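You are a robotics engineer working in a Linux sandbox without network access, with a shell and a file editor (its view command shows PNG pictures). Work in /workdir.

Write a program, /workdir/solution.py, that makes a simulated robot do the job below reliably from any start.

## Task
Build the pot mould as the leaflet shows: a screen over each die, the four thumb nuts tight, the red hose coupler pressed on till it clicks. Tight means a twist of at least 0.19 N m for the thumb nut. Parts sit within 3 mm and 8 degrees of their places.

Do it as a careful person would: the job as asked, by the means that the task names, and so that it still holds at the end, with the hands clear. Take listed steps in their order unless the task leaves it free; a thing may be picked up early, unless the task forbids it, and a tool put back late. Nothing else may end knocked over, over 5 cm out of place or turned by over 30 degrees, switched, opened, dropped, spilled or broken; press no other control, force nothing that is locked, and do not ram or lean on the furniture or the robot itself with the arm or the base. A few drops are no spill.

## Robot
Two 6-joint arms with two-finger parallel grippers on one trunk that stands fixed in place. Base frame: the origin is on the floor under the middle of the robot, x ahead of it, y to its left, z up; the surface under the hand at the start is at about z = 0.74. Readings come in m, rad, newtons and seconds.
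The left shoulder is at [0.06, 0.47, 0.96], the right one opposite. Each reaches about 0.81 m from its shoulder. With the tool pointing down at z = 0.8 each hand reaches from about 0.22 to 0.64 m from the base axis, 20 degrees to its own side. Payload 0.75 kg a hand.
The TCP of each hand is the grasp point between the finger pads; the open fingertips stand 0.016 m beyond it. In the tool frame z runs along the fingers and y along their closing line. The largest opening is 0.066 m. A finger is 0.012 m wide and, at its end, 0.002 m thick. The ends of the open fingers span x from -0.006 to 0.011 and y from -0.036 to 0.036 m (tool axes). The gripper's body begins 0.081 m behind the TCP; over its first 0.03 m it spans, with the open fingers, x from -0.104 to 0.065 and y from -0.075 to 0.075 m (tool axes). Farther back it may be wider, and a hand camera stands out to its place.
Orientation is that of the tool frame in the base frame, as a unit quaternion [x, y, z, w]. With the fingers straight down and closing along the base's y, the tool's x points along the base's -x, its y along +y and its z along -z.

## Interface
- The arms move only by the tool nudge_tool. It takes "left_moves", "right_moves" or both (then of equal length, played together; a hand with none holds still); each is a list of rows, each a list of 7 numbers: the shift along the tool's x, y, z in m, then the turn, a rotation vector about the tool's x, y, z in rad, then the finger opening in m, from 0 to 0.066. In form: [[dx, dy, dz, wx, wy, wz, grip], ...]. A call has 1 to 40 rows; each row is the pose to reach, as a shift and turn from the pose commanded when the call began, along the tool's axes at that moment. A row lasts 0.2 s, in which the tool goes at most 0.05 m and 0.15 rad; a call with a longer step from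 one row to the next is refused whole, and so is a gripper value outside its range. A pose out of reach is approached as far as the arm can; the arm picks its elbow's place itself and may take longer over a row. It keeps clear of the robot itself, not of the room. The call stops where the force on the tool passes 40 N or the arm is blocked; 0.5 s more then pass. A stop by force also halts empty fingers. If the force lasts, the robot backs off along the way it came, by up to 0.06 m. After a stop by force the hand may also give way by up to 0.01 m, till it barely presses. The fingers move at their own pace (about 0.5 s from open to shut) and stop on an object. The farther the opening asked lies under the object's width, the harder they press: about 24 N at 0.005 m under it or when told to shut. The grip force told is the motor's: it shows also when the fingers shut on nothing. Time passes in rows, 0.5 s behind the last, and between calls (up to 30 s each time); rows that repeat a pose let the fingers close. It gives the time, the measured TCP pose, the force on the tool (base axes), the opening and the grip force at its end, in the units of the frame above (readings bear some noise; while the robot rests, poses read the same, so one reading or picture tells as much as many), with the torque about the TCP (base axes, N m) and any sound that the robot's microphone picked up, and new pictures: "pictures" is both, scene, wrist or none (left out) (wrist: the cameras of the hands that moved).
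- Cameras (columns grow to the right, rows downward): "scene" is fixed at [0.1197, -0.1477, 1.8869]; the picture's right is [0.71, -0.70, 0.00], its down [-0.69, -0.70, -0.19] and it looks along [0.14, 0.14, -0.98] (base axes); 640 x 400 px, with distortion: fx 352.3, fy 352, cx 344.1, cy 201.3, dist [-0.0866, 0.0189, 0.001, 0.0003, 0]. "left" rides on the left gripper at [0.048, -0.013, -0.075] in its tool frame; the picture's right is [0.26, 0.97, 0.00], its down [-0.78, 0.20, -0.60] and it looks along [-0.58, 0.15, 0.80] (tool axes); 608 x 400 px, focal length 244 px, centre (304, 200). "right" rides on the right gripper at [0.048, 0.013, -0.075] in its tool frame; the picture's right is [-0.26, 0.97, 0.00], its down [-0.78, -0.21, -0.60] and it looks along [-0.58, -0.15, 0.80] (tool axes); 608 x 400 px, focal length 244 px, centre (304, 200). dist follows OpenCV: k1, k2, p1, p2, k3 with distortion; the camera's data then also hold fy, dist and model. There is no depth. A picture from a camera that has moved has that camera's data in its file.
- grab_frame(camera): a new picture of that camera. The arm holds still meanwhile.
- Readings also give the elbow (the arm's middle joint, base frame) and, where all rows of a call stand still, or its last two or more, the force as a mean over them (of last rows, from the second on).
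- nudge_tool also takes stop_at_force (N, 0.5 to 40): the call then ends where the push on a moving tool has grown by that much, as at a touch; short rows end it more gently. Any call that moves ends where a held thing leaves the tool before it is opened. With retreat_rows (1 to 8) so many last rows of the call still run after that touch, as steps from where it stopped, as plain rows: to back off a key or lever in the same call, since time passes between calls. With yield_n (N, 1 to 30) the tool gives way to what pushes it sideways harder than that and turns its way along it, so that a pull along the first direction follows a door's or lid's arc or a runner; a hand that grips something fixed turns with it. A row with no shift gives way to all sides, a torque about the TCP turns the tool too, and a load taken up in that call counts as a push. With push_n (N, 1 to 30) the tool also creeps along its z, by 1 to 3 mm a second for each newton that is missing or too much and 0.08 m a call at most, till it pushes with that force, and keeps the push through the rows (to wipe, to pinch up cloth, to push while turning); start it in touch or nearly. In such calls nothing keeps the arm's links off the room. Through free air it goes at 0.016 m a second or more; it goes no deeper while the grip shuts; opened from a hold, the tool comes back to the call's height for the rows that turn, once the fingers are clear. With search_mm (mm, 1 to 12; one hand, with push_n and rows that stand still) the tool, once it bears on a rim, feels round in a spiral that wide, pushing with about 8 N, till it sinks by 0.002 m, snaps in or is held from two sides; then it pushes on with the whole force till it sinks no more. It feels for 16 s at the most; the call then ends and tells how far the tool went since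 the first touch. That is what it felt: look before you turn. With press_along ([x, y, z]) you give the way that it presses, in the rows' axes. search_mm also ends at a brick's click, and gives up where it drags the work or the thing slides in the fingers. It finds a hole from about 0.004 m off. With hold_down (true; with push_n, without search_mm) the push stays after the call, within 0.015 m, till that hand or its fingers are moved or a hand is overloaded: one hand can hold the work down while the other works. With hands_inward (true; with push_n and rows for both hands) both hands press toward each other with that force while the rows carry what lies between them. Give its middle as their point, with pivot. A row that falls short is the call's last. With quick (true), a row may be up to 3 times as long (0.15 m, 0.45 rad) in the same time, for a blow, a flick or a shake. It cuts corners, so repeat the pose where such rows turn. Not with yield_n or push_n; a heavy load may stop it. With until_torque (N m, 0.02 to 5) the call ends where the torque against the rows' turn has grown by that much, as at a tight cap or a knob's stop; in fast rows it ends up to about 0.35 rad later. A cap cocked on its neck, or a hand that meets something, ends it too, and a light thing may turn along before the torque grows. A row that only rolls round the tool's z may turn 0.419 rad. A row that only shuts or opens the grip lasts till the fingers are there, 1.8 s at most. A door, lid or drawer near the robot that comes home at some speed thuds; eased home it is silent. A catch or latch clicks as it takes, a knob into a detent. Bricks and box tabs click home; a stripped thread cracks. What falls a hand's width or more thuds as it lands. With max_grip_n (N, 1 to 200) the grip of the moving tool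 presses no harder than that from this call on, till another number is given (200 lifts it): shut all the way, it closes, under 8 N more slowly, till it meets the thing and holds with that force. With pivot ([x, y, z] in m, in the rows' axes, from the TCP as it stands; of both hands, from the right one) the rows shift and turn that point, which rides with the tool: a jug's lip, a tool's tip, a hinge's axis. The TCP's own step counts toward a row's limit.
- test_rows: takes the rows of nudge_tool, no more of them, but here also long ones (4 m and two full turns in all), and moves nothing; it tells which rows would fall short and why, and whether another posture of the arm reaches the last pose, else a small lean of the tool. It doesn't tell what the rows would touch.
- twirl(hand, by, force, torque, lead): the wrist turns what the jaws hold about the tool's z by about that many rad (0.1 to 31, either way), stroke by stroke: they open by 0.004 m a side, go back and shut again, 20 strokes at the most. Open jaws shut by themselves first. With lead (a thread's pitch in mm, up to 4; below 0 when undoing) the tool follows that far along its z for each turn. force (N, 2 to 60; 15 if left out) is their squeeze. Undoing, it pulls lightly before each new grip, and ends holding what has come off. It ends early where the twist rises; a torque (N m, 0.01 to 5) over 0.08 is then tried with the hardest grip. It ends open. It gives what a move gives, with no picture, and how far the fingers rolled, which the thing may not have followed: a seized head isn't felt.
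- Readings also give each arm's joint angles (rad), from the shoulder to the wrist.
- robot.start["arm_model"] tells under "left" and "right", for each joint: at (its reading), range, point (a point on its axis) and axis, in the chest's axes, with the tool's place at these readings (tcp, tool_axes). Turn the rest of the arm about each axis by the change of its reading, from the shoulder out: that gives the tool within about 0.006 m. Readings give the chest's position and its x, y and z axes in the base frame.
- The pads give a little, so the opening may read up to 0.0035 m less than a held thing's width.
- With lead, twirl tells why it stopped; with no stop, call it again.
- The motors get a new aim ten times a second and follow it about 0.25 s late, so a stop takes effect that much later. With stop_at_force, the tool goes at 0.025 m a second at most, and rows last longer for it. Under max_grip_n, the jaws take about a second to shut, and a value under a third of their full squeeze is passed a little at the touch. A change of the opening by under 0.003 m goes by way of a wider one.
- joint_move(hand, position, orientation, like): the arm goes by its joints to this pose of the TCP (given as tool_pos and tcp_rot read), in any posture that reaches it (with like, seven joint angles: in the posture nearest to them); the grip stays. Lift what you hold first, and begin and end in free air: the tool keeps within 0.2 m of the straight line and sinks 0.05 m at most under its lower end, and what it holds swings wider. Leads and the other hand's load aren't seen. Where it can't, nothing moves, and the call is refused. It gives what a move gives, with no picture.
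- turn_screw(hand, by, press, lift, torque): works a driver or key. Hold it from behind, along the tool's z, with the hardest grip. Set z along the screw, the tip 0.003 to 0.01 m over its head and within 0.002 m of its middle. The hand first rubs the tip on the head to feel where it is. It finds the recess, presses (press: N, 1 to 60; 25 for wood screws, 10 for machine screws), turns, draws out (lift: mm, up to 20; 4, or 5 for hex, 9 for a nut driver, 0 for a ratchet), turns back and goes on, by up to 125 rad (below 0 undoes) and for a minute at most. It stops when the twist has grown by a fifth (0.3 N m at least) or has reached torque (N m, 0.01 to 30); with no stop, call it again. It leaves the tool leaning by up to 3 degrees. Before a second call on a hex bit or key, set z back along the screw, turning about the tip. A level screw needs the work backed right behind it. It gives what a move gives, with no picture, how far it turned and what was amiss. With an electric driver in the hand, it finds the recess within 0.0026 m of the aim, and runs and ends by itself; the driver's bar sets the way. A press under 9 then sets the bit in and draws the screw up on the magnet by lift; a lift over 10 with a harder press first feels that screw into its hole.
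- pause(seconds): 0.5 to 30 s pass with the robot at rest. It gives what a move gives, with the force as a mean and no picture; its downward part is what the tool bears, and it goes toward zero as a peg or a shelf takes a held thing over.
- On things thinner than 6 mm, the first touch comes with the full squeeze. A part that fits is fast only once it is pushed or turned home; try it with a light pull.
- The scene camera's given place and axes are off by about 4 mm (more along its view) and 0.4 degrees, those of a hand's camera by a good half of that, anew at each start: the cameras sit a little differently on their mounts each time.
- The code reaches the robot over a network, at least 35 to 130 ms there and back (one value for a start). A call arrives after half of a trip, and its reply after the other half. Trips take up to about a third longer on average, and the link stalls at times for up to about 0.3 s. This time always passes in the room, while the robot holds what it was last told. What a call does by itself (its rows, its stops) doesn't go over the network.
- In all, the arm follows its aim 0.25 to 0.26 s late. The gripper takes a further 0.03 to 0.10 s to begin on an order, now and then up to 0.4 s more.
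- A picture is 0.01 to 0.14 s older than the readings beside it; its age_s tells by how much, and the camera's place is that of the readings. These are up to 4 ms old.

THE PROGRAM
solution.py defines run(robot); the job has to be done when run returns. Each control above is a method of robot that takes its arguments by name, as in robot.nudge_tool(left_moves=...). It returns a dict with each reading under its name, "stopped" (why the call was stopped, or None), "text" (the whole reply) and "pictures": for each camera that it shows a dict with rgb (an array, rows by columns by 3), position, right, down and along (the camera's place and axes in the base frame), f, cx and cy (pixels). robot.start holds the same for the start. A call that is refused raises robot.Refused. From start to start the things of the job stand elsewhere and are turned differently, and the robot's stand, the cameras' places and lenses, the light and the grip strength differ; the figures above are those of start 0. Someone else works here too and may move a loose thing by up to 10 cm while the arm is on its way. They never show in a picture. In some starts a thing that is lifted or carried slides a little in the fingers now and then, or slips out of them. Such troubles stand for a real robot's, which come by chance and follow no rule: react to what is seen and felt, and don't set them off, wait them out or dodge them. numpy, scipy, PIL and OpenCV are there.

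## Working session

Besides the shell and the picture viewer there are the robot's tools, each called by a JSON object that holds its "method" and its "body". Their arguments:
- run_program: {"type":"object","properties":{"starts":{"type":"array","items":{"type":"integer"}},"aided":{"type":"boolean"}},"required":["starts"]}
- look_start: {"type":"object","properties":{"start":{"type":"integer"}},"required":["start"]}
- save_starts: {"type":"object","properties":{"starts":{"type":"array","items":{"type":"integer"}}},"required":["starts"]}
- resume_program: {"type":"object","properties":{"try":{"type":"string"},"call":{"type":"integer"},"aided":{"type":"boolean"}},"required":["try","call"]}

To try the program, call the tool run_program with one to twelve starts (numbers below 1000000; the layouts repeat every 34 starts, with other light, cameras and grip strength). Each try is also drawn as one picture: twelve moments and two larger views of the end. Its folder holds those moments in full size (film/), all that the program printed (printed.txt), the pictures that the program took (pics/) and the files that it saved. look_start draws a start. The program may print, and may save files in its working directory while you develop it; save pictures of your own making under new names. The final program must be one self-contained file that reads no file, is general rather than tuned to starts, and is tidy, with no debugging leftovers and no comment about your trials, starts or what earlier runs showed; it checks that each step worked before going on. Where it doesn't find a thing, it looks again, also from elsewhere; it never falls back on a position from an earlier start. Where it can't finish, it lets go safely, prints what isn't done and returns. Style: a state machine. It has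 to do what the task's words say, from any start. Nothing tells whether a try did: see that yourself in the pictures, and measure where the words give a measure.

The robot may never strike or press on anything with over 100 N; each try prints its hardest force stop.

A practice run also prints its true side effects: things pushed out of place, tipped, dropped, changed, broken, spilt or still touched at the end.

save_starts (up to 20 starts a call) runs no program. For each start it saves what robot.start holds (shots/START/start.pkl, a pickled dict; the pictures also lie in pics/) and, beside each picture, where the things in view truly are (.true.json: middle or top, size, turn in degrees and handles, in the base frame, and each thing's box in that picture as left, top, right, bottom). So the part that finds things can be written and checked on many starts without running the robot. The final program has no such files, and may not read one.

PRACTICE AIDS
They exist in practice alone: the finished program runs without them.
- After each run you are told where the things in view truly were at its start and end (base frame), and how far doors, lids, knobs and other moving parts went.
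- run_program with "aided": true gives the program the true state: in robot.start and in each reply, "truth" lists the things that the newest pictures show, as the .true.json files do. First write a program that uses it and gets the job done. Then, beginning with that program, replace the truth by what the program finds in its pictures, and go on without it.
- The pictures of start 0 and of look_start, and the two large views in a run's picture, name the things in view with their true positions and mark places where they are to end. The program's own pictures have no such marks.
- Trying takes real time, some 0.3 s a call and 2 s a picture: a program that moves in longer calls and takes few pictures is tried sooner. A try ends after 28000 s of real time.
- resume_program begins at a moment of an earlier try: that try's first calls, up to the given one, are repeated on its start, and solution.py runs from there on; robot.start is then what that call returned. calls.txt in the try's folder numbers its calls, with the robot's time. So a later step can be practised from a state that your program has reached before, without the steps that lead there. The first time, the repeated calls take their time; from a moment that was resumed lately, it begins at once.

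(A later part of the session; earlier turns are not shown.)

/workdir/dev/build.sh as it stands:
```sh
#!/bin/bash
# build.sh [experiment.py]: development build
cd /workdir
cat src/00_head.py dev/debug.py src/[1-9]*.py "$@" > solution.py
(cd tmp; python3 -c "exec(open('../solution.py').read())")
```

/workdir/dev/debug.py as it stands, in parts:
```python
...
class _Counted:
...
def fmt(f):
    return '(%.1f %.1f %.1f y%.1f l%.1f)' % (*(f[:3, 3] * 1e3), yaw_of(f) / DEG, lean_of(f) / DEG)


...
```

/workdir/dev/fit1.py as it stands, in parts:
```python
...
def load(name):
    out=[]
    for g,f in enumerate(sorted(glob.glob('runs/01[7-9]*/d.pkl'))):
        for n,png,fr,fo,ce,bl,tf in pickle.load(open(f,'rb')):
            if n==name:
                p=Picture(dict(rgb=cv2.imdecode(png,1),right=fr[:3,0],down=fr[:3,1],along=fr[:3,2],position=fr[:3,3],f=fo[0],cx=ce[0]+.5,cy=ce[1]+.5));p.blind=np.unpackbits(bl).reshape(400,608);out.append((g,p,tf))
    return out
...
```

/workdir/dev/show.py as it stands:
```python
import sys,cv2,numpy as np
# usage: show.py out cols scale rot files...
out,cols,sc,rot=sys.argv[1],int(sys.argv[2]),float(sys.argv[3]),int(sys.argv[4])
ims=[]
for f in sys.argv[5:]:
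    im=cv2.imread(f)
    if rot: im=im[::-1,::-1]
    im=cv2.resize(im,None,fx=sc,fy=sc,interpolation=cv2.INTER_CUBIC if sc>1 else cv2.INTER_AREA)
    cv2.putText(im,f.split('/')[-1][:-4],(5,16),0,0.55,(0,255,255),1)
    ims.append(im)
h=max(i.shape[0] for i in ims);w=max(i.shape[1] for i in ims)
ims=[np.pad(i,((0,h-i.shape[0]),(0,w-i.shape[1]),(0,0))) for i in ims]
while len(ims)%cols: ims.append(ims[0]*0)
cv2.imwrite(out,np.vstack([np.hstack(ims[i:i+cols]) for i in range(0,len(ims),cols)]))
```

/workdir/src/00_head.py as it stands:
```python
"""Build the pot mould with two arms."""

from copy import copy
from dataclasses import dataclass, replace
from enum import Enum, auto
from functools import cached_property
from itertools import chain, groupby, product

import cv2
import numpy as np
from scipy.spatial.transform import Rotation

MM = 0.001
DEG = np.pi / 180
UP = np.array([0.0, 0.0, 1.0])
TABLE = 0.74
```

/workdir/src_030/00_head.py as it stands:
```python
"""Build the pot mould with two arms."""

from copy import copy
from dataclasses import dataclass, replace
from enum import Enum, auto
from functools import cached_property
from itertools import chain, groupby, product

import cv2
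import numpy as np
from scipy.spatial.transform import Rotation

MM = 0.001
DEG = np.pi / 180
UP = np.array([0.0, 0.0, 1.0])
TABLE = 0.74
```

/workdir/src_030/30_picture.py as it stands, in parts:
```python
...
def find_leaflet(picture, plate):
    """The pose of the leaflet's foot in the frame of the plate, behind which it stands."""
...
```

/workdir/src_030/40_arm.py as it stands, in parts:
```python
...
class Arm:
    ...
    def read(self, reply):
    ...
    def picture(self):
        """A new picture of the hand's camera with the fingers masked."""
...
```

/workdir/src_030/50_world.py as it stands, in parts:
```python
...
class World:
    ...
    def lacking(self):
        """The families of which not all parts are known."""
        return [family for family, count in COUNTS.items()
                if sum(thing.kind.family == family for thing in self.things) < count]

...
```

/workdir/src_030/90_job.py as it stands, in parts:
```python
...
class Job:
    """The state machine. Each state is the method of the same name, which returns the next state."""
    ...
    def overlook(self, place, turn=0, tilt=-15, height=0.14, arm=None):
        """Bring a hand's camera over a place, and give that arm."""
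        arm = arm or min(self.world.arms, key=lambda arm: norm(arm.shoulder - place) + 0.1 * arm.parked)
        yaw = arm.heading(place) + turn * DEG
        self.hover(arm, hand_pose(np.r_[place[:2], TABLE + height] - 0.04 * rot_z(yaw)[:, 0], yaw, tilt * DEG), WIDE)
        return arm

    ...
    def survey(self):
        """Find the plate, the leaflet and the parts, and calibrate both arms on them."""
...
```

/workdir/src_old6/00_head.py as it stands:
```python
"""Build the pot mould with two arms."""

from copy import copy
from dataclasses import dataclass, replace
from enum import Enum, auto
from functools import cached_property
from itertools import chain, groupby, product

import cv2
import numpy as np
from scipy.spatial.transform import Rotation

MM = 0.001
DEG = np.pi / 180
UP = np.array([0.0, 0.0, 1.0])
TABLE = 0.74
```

```bash
cd /workdir && cat dev/t_leaf3.py; cat dev/exp13.py | head -50; cat dev/debug.py; nproc; cat dev/clean.py; cat dev/ends.py
```

```text
import sys
exec(open('/workdir/dev/replay.py').read())
ims=[]
for start in (222,223,225,226,227,231,233,229,230):
    R=Replay('029',start,46);w0=R.w
    sc=[c for c in sorted(R.pics) if 'scene' in R.pics[c]]
    R.call=sc[1];pic=w0.scene.picture()
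    cal=find_leaflet(pic,w0.plate.frame)
    pic.frame=w0.scene.given;pl=find_plate(pic).frame;rel=find_leaflet(pic,pl)
    R=Replay('029',start,300);w=R.w;best=[]
    for c in R.looks(45,500):
        f=glob.glob(R.d+'v%04d_*.pkl'%c)[0]
        if f[-5]=='s':continue
        V=pickle.load(open(f,'rb'))
        p=apply(inverse(V[0])@w.leaflet,LEAFLET.samples[:,:3]);u=p[:,:2]/p[:,2:]*244+(304,200)
        ok=(p[:,2]>0)&(u[:,0]>0)&(u[:,0]<608)&(u[:,1]>0)&(u[:,1]<250)
        best.append((ok.mean(),c,V[0]))
    s,c,F=max(best,key=lambda b:b[0]);R.call=c
    pic=Picture(R.grab_frame('left')['pictures']['left']);pic.frame=F
    im=np.ascontiguousarray(pic.rgb[:,:,::-1])
    for L,col in ((w.plate.frame@rel,(0,0,255)),(w.plate.frame@cal,(0,200,0))):
        p=apply(inverse(F)@L,LEAFLET.samples[:,:3])
        for x,y in pic.project(p[p[:,2]>.01]).round().astype(int): cv2.circle(im,(int(x),int(y)),1,col,-1)
    print(start,c,'old',between(w.plate.frame@cal,w.leaflet)*1e3,'rel',between(cal,rel)*1e3)
    ims.append(im)
cv2.imwrite('a.png',cv2.resize(np.vstack([np.hstack(ims[i:i+3]) for i in (0,3,6)]),None,fx=.8,fy=.8,interpolation=cv2.INTER_AREA))


def run(robot):
    print({k: v for k, v in robot.start.items() if k not in ('pictures', 'text', 'arm_model', 'truth')})
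    r = robot.pause(seconds=0.5)
    print({k: v for k, v in r.items() if k.startswith('right')})
    robot.grab_frame(camera='right')
    robot.grab_frame(camera='scene')
    for place, yaw, tilt in (((0.45, 0.25, 0.95), -60, 20), ((0.49, 0.08, 0.87), -90, 45), ((0.50, 0.05, 0.845), -90, 50)):
        f = hand_pose(np.array(place), yaw * DEG, tilt * DEG)
        try:
            robot.joint_move(hand='left', position=f[:3, 3].tolist(), orientation=Rotation.from_matrix(f[:3, :3]).as_quat().tolist())
        except robot.Refused as e:
            print(e)
        robot.grab_frame(camera='left')
# ---- development only
import time as _time, pickle as _pickle
np.set_printoptions(linewidth=220, suppress=True, precision=2)
_T = {'t': 0.0, 'n': 0, 'calls': 0, 'tag': '', 'truth': None}
_KNOWN = {'stopped','text','time_s','chest position','chest axes','truth','pictures'}
_LOG = open('log.txt', 'w')
def log(*a):
    print('[%d %.0fs]' % (_T['calls'], _T['t']), *a, file=_LOG, flush=True)
_TR = open('trace.txt', 'w')
def trace(arm, merit=0, reply=None):
    if reply is not None:
        arm.squeeze = reply[arm.side + "_finger_force"]; return
    if arm is None:
        _T['merit'] = merit; return
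    print('A', arm.side, *arm.aim.round(5), file=_TR)
def note(arm, reply):
    print('R', arm.side, *arm.joints.round(5), *arm.force, *arm.moment, arm.opening, arm.squeeze, _T['calls'], file=_TR, flush=True)
    _T['t'] = reply['time_s']
    extra = {k: v for k, v in reply.items() if k not in _KNOWN and not k.startswith(('left_', 'right_')) and 'allow a turn' not in k}
    if extra or reply['stopped']: log('  NOTE', arm.side, reply['stopped'], extra)
def record(world, camera, picture):
    merit = _T.get('merit', 0)
    _T['n'] += 1
    sc = 2
    im = cv2.resize(picture.rgb[:, :, ::-1], None, fx=sc, fy=sc, interpolation=cv2.INTER_CUBIC)
    view = world.in_view(camera, picture)
    for thing, c in world.contours(camera, picture).items():
        u = ((picture.project(apply(view[thing], c.points)) + .5) * sc - .5).round().astype(int)
        col = (0, 0, 255) if thing.quality > .4 else (255, 0, 255)
        for x, y in u: im[y:y + 2, x:x + 1] = col
        cv2.putText(im, '%d' % (thing.quality * 100), tuple(int(a) for a in u.max(0)), 0, .5, (0, 255, 255), 1)
    cs, _ = cv2.findContours(picture.blind, cv2.RETR_LIST, cv2.CHAIN_APPROX_SIMPLE)
    cv2.drawContours(im, [c * sc for c in cs], -1, (0, 120, 0), 1)
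    name = 'v%04d_%s' % (_T['calls'], getattr(camera, 'side', 'scene')[0])
    cv2.imwrite(name + '.jpg', im, [cv2.IMWRITE_JPEG_QUALITY, 88])
    sh = camera.errors[-6:]
    _pickle.dump((picture.frame, getattr(camera, 'mount', None), getattr(camera, 'opening', None), [(t.kind.name, t.frame, t is camera.held) for t in world.things], alltruth()), open(name + '.pkl', 'wb'))
    bad = ['%s%d:%.2f/%.2f' % (t.kind.family, world.things.index(t), t.quality, t.share) for t in world.things if t.share > .3 and t.quality < .4]
    log('  look', name, 'merit %.2f' % merit, 'shake %.1fmm %.2fdeg' % (norm(sh[:3]) * 1e3, norm(sh[3:]) / DEG), *bad)
class _Counted:
    def __init__(s, r): s.r = r
    def __getattr__(s, k):
        v = getattr(s.r, k)
        if not callable(v) or k == 'Refused': return v
        def f(**kw):
            _T['calls'] += 1
            o = v(**kw)
            _T['t'] = o.get('time_s', _T['t'])
            if o.get('truth'): _T['truth'] = o['truth']
            return o
        return f
def fmt(f):
    return '(%.1f %.1f %.1f y%.1f l%.1f)' % (*(f[:3, 3] * 1e3), yaw_of(f) / DEG, lean_of(f) / DEG)


def truth(p, r=.03):
    T = _T['truth'] or []
    if isinstance(T, dict): T = T['things']
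    return [(t['name'], t['centre'], t['yaw'], t['tilt'], t['foot_top_z']) for t in T if norm((np.array(t['centre']) - p)[:2]) < r] or ''
def alltruth():
    T = _T['truth'] or []
    return T['things'] if isinstance(T, dict) else T
def st(a): return 'F %s M %s open %.1f sq %.0f' % (a.force.round(0), a.moment, a.opening * 1e3, a.squeeze)
class _P(_pickle.Pickler):
    def persistent_id(s, o):
        if isinstance(o, _Counted): return 'robot'
        if isinstance(o, Kind): return o.name
        if isinstance(o, type) and globals().get(o.__name__) is o: return 'class ' + o.__name__
def checkpoint(job):
    if _T['t'] > _T.get('limit', 3300) and job.state not in (State.GIVE_UP, State.FINISH): job.state = State.GIVE_UP; print('DEV LIMIT')
    if job.state not in (State.CHOOSE, State.CARRY, State.RECOVER, State.SCREW): return
    with open('job%04d.pkl' % _T['calls'], 'wb') as f: _P(f).dump(job)
def restore(robot, path):
    class U(_pickle.Unpickler):
        def persistent_load(s, k):
            return robot if k == 'robot' else globals().get(k[6:], Job) if k.startswith('class ') else next(x for x in KINDS + (BASE,) if x.name == k)
    _T['calls'] = int(path[-8:-4])
    return U(open(path, 'rb')).load()


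2
"""clean build: src/*.py without the development hooks -> solution.py"""
import ast, glob, re, builtins, sys
src = ''.join(open(f).read() for f in ['/workdir/src/00_head.py'] + sorted(glob.glob('/workdir/src/[1-9]*.py')))
HOOKS = {'log', 'note', 'record', 'trace', 'checkpoint'}
def hook(n):
    if isinstance(n, ast.Expr):
        v = n.value.body if isinstance(n.value, ast.IfExp) else n.value
        return isinstance(v, ast.Call) and isinstance(v.func, ast.Name) and v.func.id in HOOKS
    return isinstance(n, ast.Assign) and '_Counted' in ast.unparse(n)
drop = set()
for n in ast.walk(ast.parse(src)):
    if hook(n): drop |= set(range(n.lineno, n.end_lineno + 1))
out = ''.join(l for i, l in enumerate(src.splitlines(True), 1) if i not in drop).rstrip('\n') + '\n'
tree = ast.parse(out)
G = {}; exec(compile(out, 'solution.py', 'exec'), G)
# undefined / unused names
import symtable
def walk(t):
    for s in t.get_symbols():
        if s.is_global() and not s.is_assigned() and s.is_referenced() and s.get_name() not in G and not hasattr(builtins, s.get_name()): print('UNDEFINED', s.get_name(), 'in', t.get_name())
    for c in t.get_children(): walk(c)
walk(symtable.symtable(out, 's', 'exec'))
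words = re.findall(r'[A-Za-z_]\w*', re.sub(r'""".*?"""|#.*?$', '', out, flags=re.S | re.M))
from collections import Counter
C = Counter(words)
for n in ast.walk(tree):
    if isinstance(n, (ast.FunctionDef, ast.ClassDef)) and C[n.name] == 1 and C[n.name.upper()] == 0 and not n.name.startswith('__') and n.name != 'run': print('UNUSED', n.name)
    if isinstance(n, ast.Name) and isinstance(n.ctx, ast.Store) and C[n.id] == 1: print('UNUSED', n.id)
    if isinstance(n, ast.Attribute) and isinstance(n.ctx, ast.Store) and C[n.attr] == 1: print('UNUSED attr', n.attr)
    if isinstance(n, ast.alias) and C[n.asname or n.name] == 1: print('UNUSED import', n.name)
    if isinstance(n, ast.FunctionDef):
        st = {m.id for m in ast.walk(n) if isinstance(m, ast.Name) and isinstance(m.ctx, ast.Store)} | {a.arg for a in n.args.args}
        ld = {m.id for m in ast.walk(n) if isinstance(m, ast.Name) and isinstance(m.ctx, ast.Load)}
        for v in st - ld - {'_', 'self', 'cls'}: print('UNUSED local', v, 'in', n.name)
for i, l in enumerate(out.splitlines(), 1):
    if len(l) > 120: print('LONG', i, len(l))
open(sys.argv[1] if len(sys.argv) > 1 else '/workdir/solution.py', 'w').write(out)
print(len(out.splitlines()), 'lines')
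import sys,glob,cv2,numpy as np
ims=[]
for d in sorted(glob.glob(f'/workdir/runs/{sys.argv[1]}_start*/')):
    F=sorted(glob.glob(d+'film/*.png'));a,b=(cv2.imread(F[i]) for i in (0,-1))
    ga,gb=(cv2.cvtColor(x,cv2.COLOR_BGR2GRAY) for x in (a,b))
    im=cv2.resize(np.dstack([gb,gb,ga]),(512,320),interpolation=cv2.INTER_AREA)
    cv2.putText(im,d.split('_start')[1][:-1],(5,18),0,.6,(0,255,255),2);ims.append(im)
while len(ims)%3:ims.append(ims[0]*0)
cv2.imwrite('/workdir/tmp/a.png',np.vstack([np.hstack(ims[i:i+3]) for i in range(0,len(ims),3)]))
```

```bash
cd /workdir && cat > dev/exp14.py <<'E'


def run(robot):
    job = Job(_Counted(robot))
    state = job.survey()
    w = job.world
    print(state, 'plate', w.plate and fmt(w.plate.frame), 'leaflet', None if w.leaflet is None else fmt(w.leaflet), 'lacking', w.lacking(), len(w.things))
    if w.plate:
        for turn, tilt, height in ((0, 30, 0.17), (40, 30, 0.17)):
            pic = job.overlook(w.plate.place - (0.08, 0, 0), turn, tilt, height, job.arm).picture()
            _pickle.dump((pic, w.plate.frame, w.leaflet), open('leaf%d.pkl' % turn, 'wb')) if 0 else None
            L = find_leaflet(pic, w.plate.frame)
            print(' hand', None if L is None else fmt(L))
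E
dev/build.sh dev/exp14.py
```

```text
(no output)
```

{"method": "run_program", "body": {"starts": [1080,1058,1093,1059,1018,1001,1067,1064,1098,1046]}}

```text
start 1080: the program ran to its end; ended at 97 s after 50 calls; force stops 0; side effects: none; picture: runs/036_start1080/film.png
truly, at the start (base frame, m): round die middle [0.626, 0.191, 0.757], turned 12.0 degrees; round screen middle [0.569, -0.482, 0.758], turned -177.0 degrees; round die middle [0.453, 0.071, 0.757], turned 155.0 degrees; round screen middle [0.329, -0.452, 0.758], turned -52.0 degrees; round die middle [0.366, 0.352, 0.757], turned -102.0 degrees; round screen middle [0.462, -0.514, 0.758], turned -156.0 degrees; round-hole clamp bar middle [0.549, 0.153, 0.745], turned 87.0 degrees; square die middle [0.334, 0.207, 0.757], turned -40.0 degrees; square screen middle [0.322, -0.578, 0.758], turned 169.0 degrees; square die middle [0.429, 0.297, 0.757], turned -5.0 degrees; square screen middle [0.351, -0.287, 0.758], turned -68.0 degrees; square die middle [0.421, 0.238, 0.757], turned 67.0 degrees; square screen middle [0.456, -0.648, 0.758], turned -87.0 degrees; square-hole clamp bar middle [0.67, -0.484, 0.745], turned 103.0 degrees; thumb nut middle [0.293, 0.049, 0.754], turned -111.0 degrees; thumb nut middle [0.355, -0.063, 0.754], turned 169.0 degrees
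truly, at the end (base frame, m): round die middle [0.626, 0.191, 0.757], turned 12.0 degrees; round screen middle [0.569, -0.482, 0.758], turned -177.0 degrees; round die middle [0.453, 0.071, 0.757], turned 155.0 degrees; round screen middle [0.329, -0.452, 0.758], turned -52.0 degrees; round screen middle [0.462, -0.514, 0.758], turned -156.0 degrees; round-hole clamp bar middle [0.549, 0.153, 0.745], turned 87.0 degrees; square die middle [0.334, 0.207, 0.757], turned -40.0 degrees; square screen middle [0.322, -0.578, 0.758], turned 169.0 degrees; square screen middle [0.351, -0.287, 0.758], turned -68.0 degrees; square die middle [0.421, 0.238, 0.757], turned 67.0 degrees; square screen middle [0.456, -0.648, 0.758], turned -87.0 degrees; square-hole clamp bar middle [0.67, -0.484, 0.745], turned 103.0 degrees; thumb nut middle [0.355, -0.063, 0.754], turned 169.0 degrees; thumb nut middle [0.597, -0.25, 0.754], turned -98.0 degrees; thumb nut middle [0.37, -0.178, 0.754], turned -154.0 degrees; hose coupler middle [0.365, -0.009, 0.762], turned 65.0 degrees
State.CHOOSE plate (498.6 -121.0 740.0 y-0.2 l0.0) leaflet (173.6 0.9 -0.0 y3.4 l0.0) lacking [] 20
 hand (187.1 5.2 -0.0 y3.9 l0.0)
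 hand (189.3 5.4 -0.0 y3.5 l0.0)

start 1058: the program ran to its end; ended at 106 s after 50 calls; force stops 0; side effects: none; picture: runs/036_start1058/film.png
truly, at the start (base frame, m): round die middle [0.345, 0.45, 0.757], turned -120.0 degrees; round screen middle [0.644, -0.455, 0.758], turned 52.0 degrees; round die middle [0.464, 0.236, 0.757], turned 81.0 degrees; round screen middle [0.443, -0.439, 0.758], turned -84.0 degrees; round die middle [0.368, 0.305, 0.757], turned 53.0 degrees; round screen middle [0.55, -0.52, 0.758], turned -34.0 degrees; round-hole clamp bar middle [0.614, 0.325, 0.745], turned -126.0 degrees; square die middle [0.332, 0.167, 0.757], turned -143.0 degrees; square screen middle [0.511, -0.337, 0.758], turned 141.0 degrees; square die middle [0.38, -0.066, 0.757], turned 26.0 degrees; square screen middle [0.328, -0.343, 0.758], turned -16.0 degrees; square die middle [0.311, -0.181, 0.757], turned 81.0 degrees; square screen middle [0.399, -0.558, 0.758], turned 147.0 degrees; square-hole clamp bar middle [0.621, -0.25, 0.745], turned 104.0 degrees; thumb nut middle [0.38, 0.064, 0.754], turned -154.0 degrees; thumb nut middle [0.582, 0.098, 0.754], turned 119.0 degrees
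truly, at the end (base frame, m): round screen middle [0.644, -0.455, 0.758], turned 52.0 degrees; round screen middle [0.443, -0.439, 0.758], turned -84.0 degrees; round die middle [0.368, 0.305, 0.757], turned 53.0 degrees; round screen middle [0.55, -0.52, 0.758], turned -34.0 degrees; round-hole clamp bar middle [0.614, 0.325, 0.745], turned -126.0 degrees; square die middle [0.332, 0.167, 0.757], turned -143.0 degrees; square screen middle [0.511, -0.337, 0.758], turned 141.0 degrees; square die middle [0.38, -0.066, 0.757], turned 26.0 degrees; square screen middle [0.328, -0.343, 0.758], turned -16.0 degrees; square die middle [0.311, -0.181, 0.757], turned 81.0 degrees; square screen middle [0.399, -0.558, 0.758], turned 147.0 degrees; square-hole clamp bar middle [0.621, -0.25, 0.745], turned 104.0 degrees; thumb nut middle [0.38, 0.064, 0.754], turned -154.0 degrees; thumb nut middle [0.582, 0.098, 0.754], turned 119.0 degrees; thumb nut middle [0.465, -0.264, 0.754], turned -52.0 degrees; hose coupler middle [0.332, 0.043, 0.762], turned -180.0 degrees
State.CHOOSE plate (490.7 -72.2 740.0 y-0.0 l0.0) leaflet (199.2 -5.5 -0.0 y-1.2 l0.0) lacking ['screen'] 17
 hand (215.5 -6.8 -0.0 y-0.8 l0.0)
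 hand (240.0 -13.0 -0.0 y-1.5 l0.0)

start 1093: the program ran to its end; ended at 103 s after 50 calls; force stops 0; side effects: none; picture: runs/036_start1093/film.png
truly, at the start (base frame, m): round die middle [0.615, 0.233, 0.757], turned 129.0 degrees; round screen middle [0.418, -0.174, 0.758], turned -19.0 degrees; round die middle [0.367, 0.408, 0.757], turned -71.0 degrees; round screen middle [0.331, -0.157, 0.758], turned -85.0 degrees; round die middle [0.363, 0.506, 0.757], turned -159.0 degrees; round screen middle [0.472, -0.438, 0.758], turned 104.0 degrees; round-hole clamp bar middle [0.522, 0.345, 0.745], turned -89.0 degrees; square die middle [0.475, 0.524, 0.757], turned 115.0 degrees; square screen middle [0.353, -0.493, 0.758], turned 180.0 degrees; square die middle [0.392, 0.238, 0.757], turned -147.0 degrees; square screen middle [0.335, -0.262, 0.758], turned -156.0 degrees; square die middle [0.313, 0.26, 0.757], turned 76.0 degrees; square screen middle [0.388, -0.353, 0.758], turned 7.0 degrees; square-hole clamp bar middle [0.6, -0.389, 0.745], turned 115.0 degrees; thumb nut middle [0.305, 0.352, 0.754], turned -148.0 degrees; thumb nut middle [0.412, -0.095, 0.754], turned -167.0 degrees
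truly, at the end (base frame, m): round die middle [0.615, 0.233, 0.757], turned 129.0 degrees; round screen middle [0.418, -0.174, 0.758], turned -19.0 degrees; round die middle [0.367, 0.408, 0.757], turned -71.0 degrees; round die middle [0.363, 0.506, 0.757], turned -159.0 degrees; round screen middle [0.472, -0.438, 0.758], turned 104.0 degrees; round-hole clamp bar middle [0.522, 0.345, 0.745], turned -89.0 degrees; square die middle [0.475, 0.524, 0.757], turned 115.0 degrees; square screen middle [0.353, -0.493, 0.758], turned 180.0 degrees; square die middle [0.392, 0.238, 0.757], turned -147.0 degrees; square screen middle [0.335, -0.262, 0.758], turned -156.0 degrees; square die middle [0.313, 0.26, 0.757], turned 76.0 degrees; square screen middle [0.388, -0.353, 0.758], turned 7.0 degrees; square-hole clamp bar middle [0.6, -0.389, 0.745], turned 115.0 degrees; thumb nut middle [0.305, 0.352, 0.754], turned -148.0 degrees; thumb nut middle [0.412, -0.095, 0.754], turned -167.0 degrees; thumb nut middle [0.393, 0.172, 0.754], turned 43.0 degrees
State.CHOOSE plate (493.4 25.0 740.0 y-0.3 l0.0) leaflet (164.9 105.9 0.0 y-2.7 l0.0) lacking ['die'] 19
 hand (191.0 91.6 0.0 y-2.4 l0.0)
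 hand (176.9 98.4 -0.0 y-2.1 l0.0)

start 1059: the program ran to its end; ended at 102 s after 50 calls; force stops 0; side effects: none; picture: runs/036_start1059/film.png
truly, at the start (base frame, m): round die middle [0.615, 0.232, 0.757], turned 129.0 degrees; round screen middle [0.418, -0.174, 0.758], turned -19.0 degrees; round die middle [0.367, 0.408, 0.757], turned -71.0 degrees; round screen middle [0.331, -0.157, 0.758], turned -85.0 degrees; round die middle [0.363, 0.505, 0.757], turned -159.0 degrees; round screen middle [0.472, -0.438, 0.758], turned 104.0 degrees; round-hole clamp bar middle [0.522, 0.345, 0.745], turned -89.0 degrees; square die middle [0.475, 0.524, 0.757], turned 115.0 degrees; square screen middle [0.353, -0.493, 0.758], turned 180.0 degrees; square die middle [0.393, 0.238, 0.757], turned -147.0 degrees; square screen middle [0.334, -0.262, 0.758], turned -156.0 degrees; square die middle [0.313, 0.26, 0.757], turned 76.0 degrees; square screen middle [0.388, -0.354, 0.758], turned 7.0 degrees; square-hole clamp bar middle [0.6, -0.389, 0.745], turned 115.0 degrees; thumb nut middle [0.305, 0.352, 0.754], turned -148.0 degrees; thumb nut middle [0.412, -0.095, 0.754], turned -167.0 degrees
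truly, at the end (base frame, m): round die middle [0.615, 0.232, 0.757], turned 129.0 degrees; round screen middle [0.418, -0.174, 0.758], turned -19.0 degrees; round die middle [0.367, 0.408, 0.757], turned -71.0 degrees; round screen middle [0.331, -0.157, 0.758], turned -85.0 degrees; round die middle [0.363, 0.505, 0.757], turned -159.0 degrees; round-hole clamp bar middle [0.522, 0.345, 0.745], turned -89.0 degrees; square die middle [0.475, 0.524, 0.757], turned 115.0 degrees; square die middle [0.393, 0.238, 0.757], turned -147.0 degrees; square screen middle [0.334, -0.262, 0.758], turned -156.0 degrees; square die middle [0.313, 0.26, 0.757], turned 76.0 degrees; square screen middle [0.388, -0.354, 0.758], turned 7.0 degrees; square-hole clamp bar middle [0.6, -0.389, 0.745], turned 115.0 degrees; thumb nut middle [0.305, 0.352, 0.754], turned -148.0 degrees; thumb nut middle [0.412, -0.095, 0.754], turned -167.0 degrees; thumb nut middle [0.393, 0.172, 0.754], turned 43.0 degrees; thumb nut middle [0.612, -0.064, 0.754], turned -113.0 degrees
State.CHOOSE plate (497.4 29.8 740.0 y0.1 l0.0) leaflet (157.2 104.9 -0.0 y-1.6 l0.0) lacking ['die'] 17
 hand (187.7 123.7 -0.0 y-10.4 l0.0)
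 hand (176.6 98.8 -0.0 y-1.8 l0.0)

start 1018: the program ran to its end; ended at 101 s after 50 calls; force stops 0; side effects: none; picture: runs/036_start1018/film.png
truly, at the start (base frame, m): round die middle [0.395, 0.31, 0.757], turned 46.0 degrees; round screen middle [0.318, -0.107, 0.758], turned 120.0 degrees; round die middle [0.369, 0.01, 0.757], turned -85.0 degrees; round screen middle [0.356, -0.424, 0.758], turned -4.0 degrees; round die middle [0.61, 0.333, 0.757], turned -113.0 degrees; round screen middle [0.76, -0.347, 0.758], turned 57.0 degrees; round-hole clamp bar middle [0.537, 0.347, 0.745], turned -89.0 degrees; square screen middle [0.344, -0.194, 0.758], turned 96.0 degrees; square die middle [0.388, 0.439, 0.757], turned -50.0 degrees; square screen middle [0.309, -0.335, 0.758], turned -104.0 degrees; square die middle [0.351, 0.215, 0.757], turned -175.0 degrees; square screen middle [0.427, -0.272, 0.758], turned -176.0 degrees; square-hole clamp bar middle [0.516, -0.369, 0.745], turned -87.0 degrees; thumb nut middle [0.299, 0.345, 0.754], turned 176.0 degrees; thumb nut middle [0.37, 0.074, 0.754], turned 92.0 degrees; thumb nut middle [0.386, 0.128, 0.754], turned 13.0 degrees
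truly, at the end (base frame, m): round die middle [0.395, 0.31, 0.757], turned 46.0 degrees; round screen middle [0.318, -0.107, 0.758], turned 120.0 degrees; round die middle [0.369, 0.01, 0.757], turned -85.0 degrees; round screen middle [0.356, -0.424, 0.758], turned -4.0 degrees; round die middle [0.61, 0.333, 0.757], turned -113.0 degrees; round screen middle [0.76, -0.347, 0.758], turned 57.0 degrees; round-hole clamp bar middle [0.537, 0.347, 0.745], turned -89.0 degrees; square die middle [0.29, 0.107, 0.757], turned 168.0 degrees; square screen middle [0.344, -0.194, 0.758], turned 96.0 degrees; square die middle [0.388, 0.439, 0.757], turned -50.0 degrees; square screen middle [0.309, -0.335, 0.758], turned -104.0 degrees; square die middle [0.351, 0.215, 0.757], turned -175.0 degrees; square screen middle [0.427, -0.272, 0.758], turned -176.0 degrees; square-hole clamp bar middle [0.516, -0.369, 0.745], turned -87.0 degrees; thumb nut middle [0.299, 0.345, 0.754], turned 176.0 degrees; thumb nut middle [0.37, 0.074, 0.754], turned 92.0 degrees
State.CHOOSE plate (485.5 -14.1 740.0 y-0.2 l0.0) leaflet (152.5 57.1 -0.0 y-2.6 l0.0) lacking [] 20
 hand (161.9 55.0 -0.0 y-2.4 l0.0)
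 hand (170.5 51.0 -0.0 y-1.9 l0.0)

start 1001: the program ran to its end; ended at 104 s after 50 calls; force stops 0; side effects: none; picture: runs/036_start1001/film.png
truly, at the start (base frame, m): round die middle [0.402, 0.447, 0.757], turned 86.0 degrees; round screen middle [0.286, -0.518, 0.758], turned -90.0 degrees; round die middle [0.281, -0.041, 0.757], turned 22.0 degrees; round screen middle [0.606, -0.224, 0.758], turned -106.0 degrees; round die middle [0.341, 0.348, 0.757], turned 87.0 degrees; round screen middle [0.293, -0.207, 0.758], turned -126.0 degrees; round-hole clamp bar middle [0.516, 0.287, 0.745], turned 13.0 degrees; square die middle [0.576, 0.061, 0.757], turned -110.0 degrees; square screen middle [0.279, -0.339, 0.758], turned -112.0 degrees; square die middle [0.388, 0.185, 0.757], turned -150.0 degrees; square screen middle [0.367, -0.601, 0.758], turned -61.0 degrees; square die middle [0.323, 0.21, 0.757], turned -128.0 degrees; square screen middle [0.628, -0.322, 0.758], turned -116.0 degrees; square-hole clamp bar middle [0.465, -0.434, 0.745], turned -83.0 degrees; thumb nut middle [0.378, 0.103, 0.754], turned -40.0 degrees; thumb nut middle [0.329, -0.13, 0.754], turned 113.0 degrees
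truly, at the end (base frame, m): round die middle [0.402, 0.447, 0.757], turned 86.0 degrees; round screen middle [0.286, -0.518, 0.758], turned -90.0 degrees; round die middle [0.281, -0.041, 0.757], turned 22.0 degrees; round screen middle [0.606, -0.224, 0.758], turned -106.0 degrees; round screen middle [0.293, -0.207, 0.758], turned -126.0 degrees; round-hole clamp bar middle [0.516, 0.287, 0.745], turned 13.0 degrees; square die middle [0.576, 0.061, 0.757], turned -110.0 degrees; square screen middle [0.279, -0.339, 0.758], turned -112.0 degrees; square die middle [0.388, 0.185, 0.757], turned -150.0 degrees; square screen middle [0.367, -0.601, 0.758], turned -61.0 degrees; square die middle [0.323, 0.21, 0.757], turned -128.0 degrees; square screen middle [0.628, -0.322, 0.758], turned -116.0 degrees; square-hole clamp bar middle [0.465, -0.434, 0.745], turned -83.0 degrees; thumb nut middle [0.378, 0.103, 0.754], turned -40.0 degrees; thumb nut middle [0.329, -0.13, 0.754], turned 113.0 degrees; thumb nut middle [0.351, -0.052, 0.754], turned 129.0 degrees
State.CHOOSE plate (446.6 -76.9 740.0 y-0.1 l0.0) leaflet (231.7 46.6 -0.0 y5.2 l0.0) lacking [] 20
 hand (277.3 3.9 -0.0 y20.5 l0.0)
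 hand (238.7 54.6 0.0 y4.5 l0.0)

start 1067: the program ran to its end; ended at 104 s after 50 calls; force stops 0; side effects: none; picture: runs/036_start1067/film.png
truly, at the start (base frame, m): round die middle [0.557, 0.288, 0.757], turned 143.0 degrees; round screen middle [0.618, -0.009, 0.758], turned 150.0 degrees; round die middle [0.464, 0.483, 0.757], turned -178.0 degrees; round screen middle [0.411, -0.448, 0.758], turned -38.0 degrees; round die middle [0.515, 0.544, 0.757], turned 26.0 degrees; round screen middle [0.465, -0.175, 0.758], turned 97.0 degrees; round-hole clamp bar middle [0.347, 0.349, 0.745], turned 90.0 degrees; square die middle [0.326, 0.161, 0.757], turned -160.0 degrees; square screen middle [0.363, 0.012, 0.758], turned -72.0 degrees; square die middle [0.534, 0.359, 0.757], turned -42.0 degrees; square screen middle [0.395, -0.334, 0.758], turned -51.0 degrees; square die middle [0.345, 0.534, 0.757], turned 15.0 degrees; square screen middle [0.304, -0.241, 0.758], turned -138.0 degrees; square-hole clamp bar middle [0.661, -0.193, 0.745], turned 50.0 degrees; thumb nut middle [0.632, 0.09, 0.754], turned 79.0 degrees; thumb nut middle [0.386, 0.141, 0.754], turned 13.0 degrees
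truly, at the end (base frame, m): round die middle [0.557, 0.288, 0.757], turned 143.0 degrees; round screen middle [0.618, -0.009, 0.758], turned 150.0 degrees; round die middle [0.464, 0.483, 0.757], turned -178.0 degrees; round screen middle [0.411, -0.448, 0.758], turned -38.0 degrees; round die middle [0.515, 0.544, 0.757], turned 26.0 degrees; round screen middle [0.465, -0.175, 0.758], turned 97.0 degrees; round-hole clamp bar middle [0.347, 0.349, 0.745], turned 90.0 degrees; square die middle [0.326, 0.161, 0.757], turned -160.0 degrees; square screen middle [0.363, 0.012, 0.758], turned -72.0 degrees; square die middle [0.534, 0.359, 0.757], turned -42.0 degrees; square die middle [0.345, 0.534, 0.757], turned 15.0 degrees; square screen middle [0.304, -0.241, 0.758], turned -138.0 degrees; square-hole clamp bar middle [0.661, -0.193, 0.745], turned 50.0 degrees; thumb nut middle [0.632, 0.09, 0.754], turned 79.0 degrees; thumb nut middle [0.386, 0.141, 0.754], turned 13.0 degrees; thumb nut middle [0.624, 0.157, 0.754], turned 31.0 degrees
State.CHOOSE plate (493.3 78.5 740.0 y-0.4 l0.0) leaflet (193.7 127.9 -0.0 y-7.5 l0.0) lacking [] 20
 hand (206.1 121.0 -0.0 y-7.7 l0.0)
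 hand (227.9 117.0 0.0 y-7.6 l0.0)

start 1064: the program ran to its end; ended at 109 s after 50 calls; force stops 0; side effects: none; picture: runs/036_start1064/film.png
truly, at the start (base frame, m): round die middle [0.434, 0.286, 0.757], turned 72.0 degrees; round screen middle [0.496, -0.136, 0.758], turned 24.0 degrees; round die middle [0.36, 0.276, 0.757], turned 55.0 degrees; round screen middle [0.629, -0.133, 0.758], turned 97.0 degrees; round die middle [0.577, 0.293, 0.757], turned 40.0 degrees; round screen middle [0.48, -0.443, 0.758], turned 115.0 degrees; round-hole clamp bar middle [0.672, 0.262, 0.745], turned 92.0 degrees; square die middle [0.6, 0.207, 0.757], turned -133.0 degrees; square screen middle [0.423, -0.058, 0.758], turned -2.0 degrees; square die middle [0.493, 0.378, 0.757], turned -145.0 degrees; square screen middle [0.388, -0.155, 0.758], turned -94.0 degrees; square die middle [0.506, 0.454, 0.757], turned 115.0 degrees; square screen middle [0.573, -0.258, 0.758], turned -51.0 degrees; square-hole clamp bar middle [0.752, -0.305, 0.745], turned 136.0 degrees; thumb nut middle [0.431, 0.103, 0.754], turned -89.0 degrees; thumb nut middle [0.516, 0.252, 0.754], turned -108.0 degrees
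truly, at the end (base frame, m): round die middle [0.434, 0.286, 0.757], turned 72.0 degrees; round screen middle [0.496, -0.136, 0.758], turned 24.0 degrees; round die middle [0.36, 0.276, 0.757], turned 55.0 degrees; round screen middle [0.629, -0.133, 0.758], turned 97.0 degrees; round die middle [0.577, 0.293, 0.757], turned 40.0 degrees; round screen middle [0.48, -0.443, 0.758], turned 115.0 degrees; round-hole clamp bar middle [0.672, 0.262, 0.745], turned 92.0 degrees; square die middle [0.6, 0.207, 0.757], turned -133.0 degrees; square screen middle [0.423, -0.058, 0.758], turned -2.0 degrees; square die middle [0.493, 0.378, 0.757], turned -145.0 degrees; square screen middle [0.388, -0.155, 0.758], turned -94.0 degrees; square die middle [0.506, 0.454, 0.757], turned 115.0 degrees; square screen middle [0.573, -0.258, 0.758], turned -51.0 degrees; square-hole clamp bar middle [0.752, -0.305, 0.745], turned 136.0 degrees; thumb nut middle [0.431, 0.103, 0.754], turned -89.0 degrees; thumb nut middle [0.516, 0.252, 0.754], turned -108.0 degrees
State.CHOOSE plate (537.3 31.3 740.0 y-0.2 l0.0) leaflet (183.9 69.3 -0.0 y-3.6 l0.0) lacking [] 20
 hand (201.2 160.0 -0.0 y-3.2 l0.0)
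 hand (197.9 61.3 0.0 y-3.3 l0.0)

start 1098: the program ran to its end; ended at 109 s after 50 calls; force stops 0; side effects: none; picture: runs/036_start1098/film.png
truly, at the start (base frame, m): round die middle [0.434, 0.286, 0.757], turned 72.0 degrees; round screen middle [0.496, -0.136, 0.758], turned 24.0 degrees; round die middle [0.36, 0.276, 0.757], turned 55.0 degrees; round screen middle [0.629, -0.133, 0.758], turned 97.0 degrees; round die middle [0.577, 0.293, 0.757], turned 40.0 degrees; round screen middle [0.48, -0.443, 0.758], turned 115.0 degrees; round-hole clamp bar middle [0.672, 0.262, 0.745], turned 92.0 degrees; square die middle [0.6, 0.207, 0.757], turned -133.0 degrees; square screen middle [0.423, -0.058, 0.758], turned -2.0 degrees; square die middle [0.493, 0.378, 0.757], turned -145.0 degrees; square screen middle [0.388, -0.155, 0.758], turned -94.0 degrees; square die middle [0.506, 0.454, 0.757], turned 115.0 degrees; square screen middle [0.573, -0.258, 0.758], turned -51.0 degrees; square-hole clamp bar middle [0.752, -0.305, 0.745], turned 136.0 degrees; thumb nut middle [0.431, 0.103, 0.754], turned -89.0 degrees; thumb nut middle [0.516, 0.252, 0.754], turned -108.0 degrees
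truly, at the end (base frame, m): round die middle [0.434, 0.286, 0.757], turned 72.0 degrees; round screen middle [0.496, -0.136, 0.758], turned 24.0 degrees; round die middle [0.36, 0.276, 0.757], turned 55.0 degrees; round screen middle [0.629, -0.133, 0.758], turned 97.0 degrees; round die middle [0.577, 0.293, 0.757], turned 40.0 degrees; round-hole clamp bar middle [0.672, 0.262, 0.745], turned 92.0 degrees; square die middle [0.6, 0.207, 0.757], turned -133.0 degrees; square screen middle [0.423, -0.058, 0.758], turned -2.0 degrees; square die middle [0.493, 0.378, 0.757], turned -145.0 degrees; square screen middle [0.388, -0.155, 0.758], turned -94.0 degrees; square die middle [0.506, 0.454, 0.757], turned 115.0 degrees; square screen middle [0.573, -0.258, 0.758], turned -51.0 degrees; square-hole clamp bar middle [0.752, -0.305, 0.745], turned 136.0 degrees; thumb nut middle [0.431, 0.103, 0.754], turned -89.0 degrees; thumb nut middle [0.516, 0.252, 0.754], turned -108.0 degrees; thumb nut middle [0.471, -0.203, 0.754], turned -94.0 degrees
State.CHOOSE plate (540.5 31.6 740.0 y-0.4 l0.0) leaflet (176.0 69.6 -0.0 y-4.2 l0.0) lacking [] 20
 hand (196.0 59.6 -0.0 y-3.5 l0.0)
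 hand (198.7 62.1 0.0 y-3.3 l0.0)

start 1046: the program ran to its end; ended at 106 s after 50 calls; force stops 0; side effects: none; picture: runs/036_start1046/film.png
truly, at the start (base frame, m): round die middle [0.626, 0.191, 0.757], turned 12.0 degrees; round screen middle [0.569, -0.482, 0.758], turned -177.0 degrees; round die middle [0.453, 0.071, 0.757], turned 155.0 degrees; round screen middle [0.329, -0.452, 0.758], turned -52.0 degrees; round die middle [0.366, 0.352, 0.757], turned -102.0 degrees; round screen middle [0.462, -0.514, 0.758], turned -156.0 degrees; round-hole clamp bar middle [0.549, 0.153, 0.745], turned 87.0 degrees; square die middle [0.334, 0.207, 0.757], turned -40.0 degrees; square screen middle [0.322, -0.578, 0.758], turned 169.0 degrees; square die middle [0.429, 0.297, 0.757], turned -5.0 degrees; square screen middle [0.351, -0.287, 0.758], turned -68.0 degrees; square die middle [0.421, 0.238, 0.757], turned 67.0 degrees; square screen middle [0.456, -0.648, 0.758], turned -87.0 degrees; square-hole clamp bar middle [0.67, -0.484, 0.745], turned 103.0 degrees; thumb nut middle [0.293, 0.049, 0.754], turned -111.0 degrees; thumb nut middle [0.355, -0.063, 0.754], turned 169.0 degrees
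truly, at the end (base frame, m): round die middle [0.626, 0.191, 0.757], turned 12.0 degrees; round screen middle [0.569, -0.482, 0.758], turned -177.0 degrees; round die middle [0.453, 0.071, 0.757], turned 155.0 degrees; round screen middle [0.462, -0.514, 0.758], turned -156.0 degrees; round-hole clamp bar middle [0.549, 0.153, 0.745], turned 87.0 degrees; square die middle [0.334, 0.207, 0.757], turned -40.0 degrees; square screen middle [0.322, -0.578, 0.758], turned 169.0 degrees; square screen middle [0.351, -0.287, 0.758], turned -68.0 degrees; square screen middle [0.456, -0.648, 0.758], turned -87.0 degrees; square-hole clamp bar middle [0.67, -0.484, 0.745], turned 103.0 degrees; thumb nut middle [0.293, 0.049, 0.754], turned -111.0 degrees; thumb nut middle [0.355, -0.063, 0.754], turned 169.0 degrees; thumb nut middle [0.597, -0.25, 0.754], turned -98.0 degrees; thumb nut middle [0.37, -0.178, 0.754], turned -154.0 degrees; hose coupler middle [0.365, -0.009, 0.762], turned 65.0 degrees; leaflet middle [0.775, -0.104, 0.873], turned -86.0 degrees
State.CHOOSE plate (491.2 -118.5 740.0 y0.1 l0.0) leaflet (177.2 7.0 0.0 y4.6 l0.0) lacking ['screen'] 16
 hand (185.8 6.1 -0.0 y3.8 l0.0)
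 hand (188.8 5.9 -0.0 y3.3 l0.0)
```

```bash
cd /workdir && python3 - <<'E'
import json,re,numpy as np
for n in (1080, 1058, 1093, 1059, 1018, 1001, 1067, 1064, 1098, 1046):
    T=json.load(open(f'shots/{n}/pics/000_scene.true.json'))
    T=T['things'] if isinstance(T,dict) else T
    L=[t for t in T if 'leaflet' in t['name']];P=[t for t in T if 'plate' in t['name'] or 'mould' in t['name']]
    s=open(f'runs/036_start{n}/printed.txt').read()
    print(n,[(t['name'],t.get('centre'),t.get('yaw'),t.get('size')) for t in L+P], s.split('\n')[0][13:100])
E
grep -h "plate" runs/036_start*/log.txt; python3 dev/show.py tmp/a.png 3 0.9 0 $(for n in 1080 1058 1093 1059 1018 1001 1067 1064 1098; do ls runs/036_start$n/pics/*scene.png | sed -n 2p; done)
```

```text
1080 [] plate (498.6 -121.0 740.0 y-0.2 l0.0) leaflet (173.6 0.9 -0.0 y3.4 l0.0) lacking [] 20
1058 [] plate (490.7 -72.2 740.0 y-0.0 l0.0) leaflet (199.2 -5.5 -0.0 y-1.2 l0.0) lacking ['scr
1093 [] plate (493.4 25.0 740.0 y-0.3 l0.0) leaflet (164.9 105.9 0.0 y-2.7 l0.0) lacking ['die'
1059 [] plate (497.4 29.8 740.0 y0.1 l0.0) leaflet (157.2 104.9 -0.0 y-1.6 l0.0) lacking ['die'
1018 [] plate (485.5 -14.1 740.0 y-0.2 l0.0) leaflet (152.5 57.1 -0.0 y-2.6 l0.0) lacking [] 20
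1001 [] plate (446.6 -76.9 740.0 y-0.1 l0.0) leaflet (231.7 46.6 -0.0 y5.2 l0.0) lacking [] 20
1067 [] plate (493.3 78.5 740.0 y-0.4 l0.0) leaflet (193.7 127.9 -0.0 y-7.5 l0.0) lacking [] 20
1064 [] plate (537.3 31.3 740.0 y-0.2 l0.0) leaflet (183.9 69.3 -0.0 y-3.6 l0.0) lacking [] 20
1098 [] plate (540.5 31.6 740.0 y-0.4 l0.0) leaflet (176.0 69.6 -0.0 y-4.2 l0.0) lacking [] 20
1046 [] plate (491.2 -118.5 740.0 y0.1 l0.0) leaflet (177.2 7.0 0.0 y4.6 l0.0) lacking ['screen
[5 12s] plate 0.5576268266988578
[5 11s] plate 0.6115394847772289
[5 10s] plate 0.5798937694360374
[5 12s] plate 0.5615428280542196
[5 12s] plate 0.534536861448072
[5 12s] plate 0.5794788538166749
[5 11s] plate 0.6426727502155501
[5 10s] plate 0.6250226276006694
[5 12s] plate 0.6176168955684073
[5 12s] plate 0.5867263558960172
```

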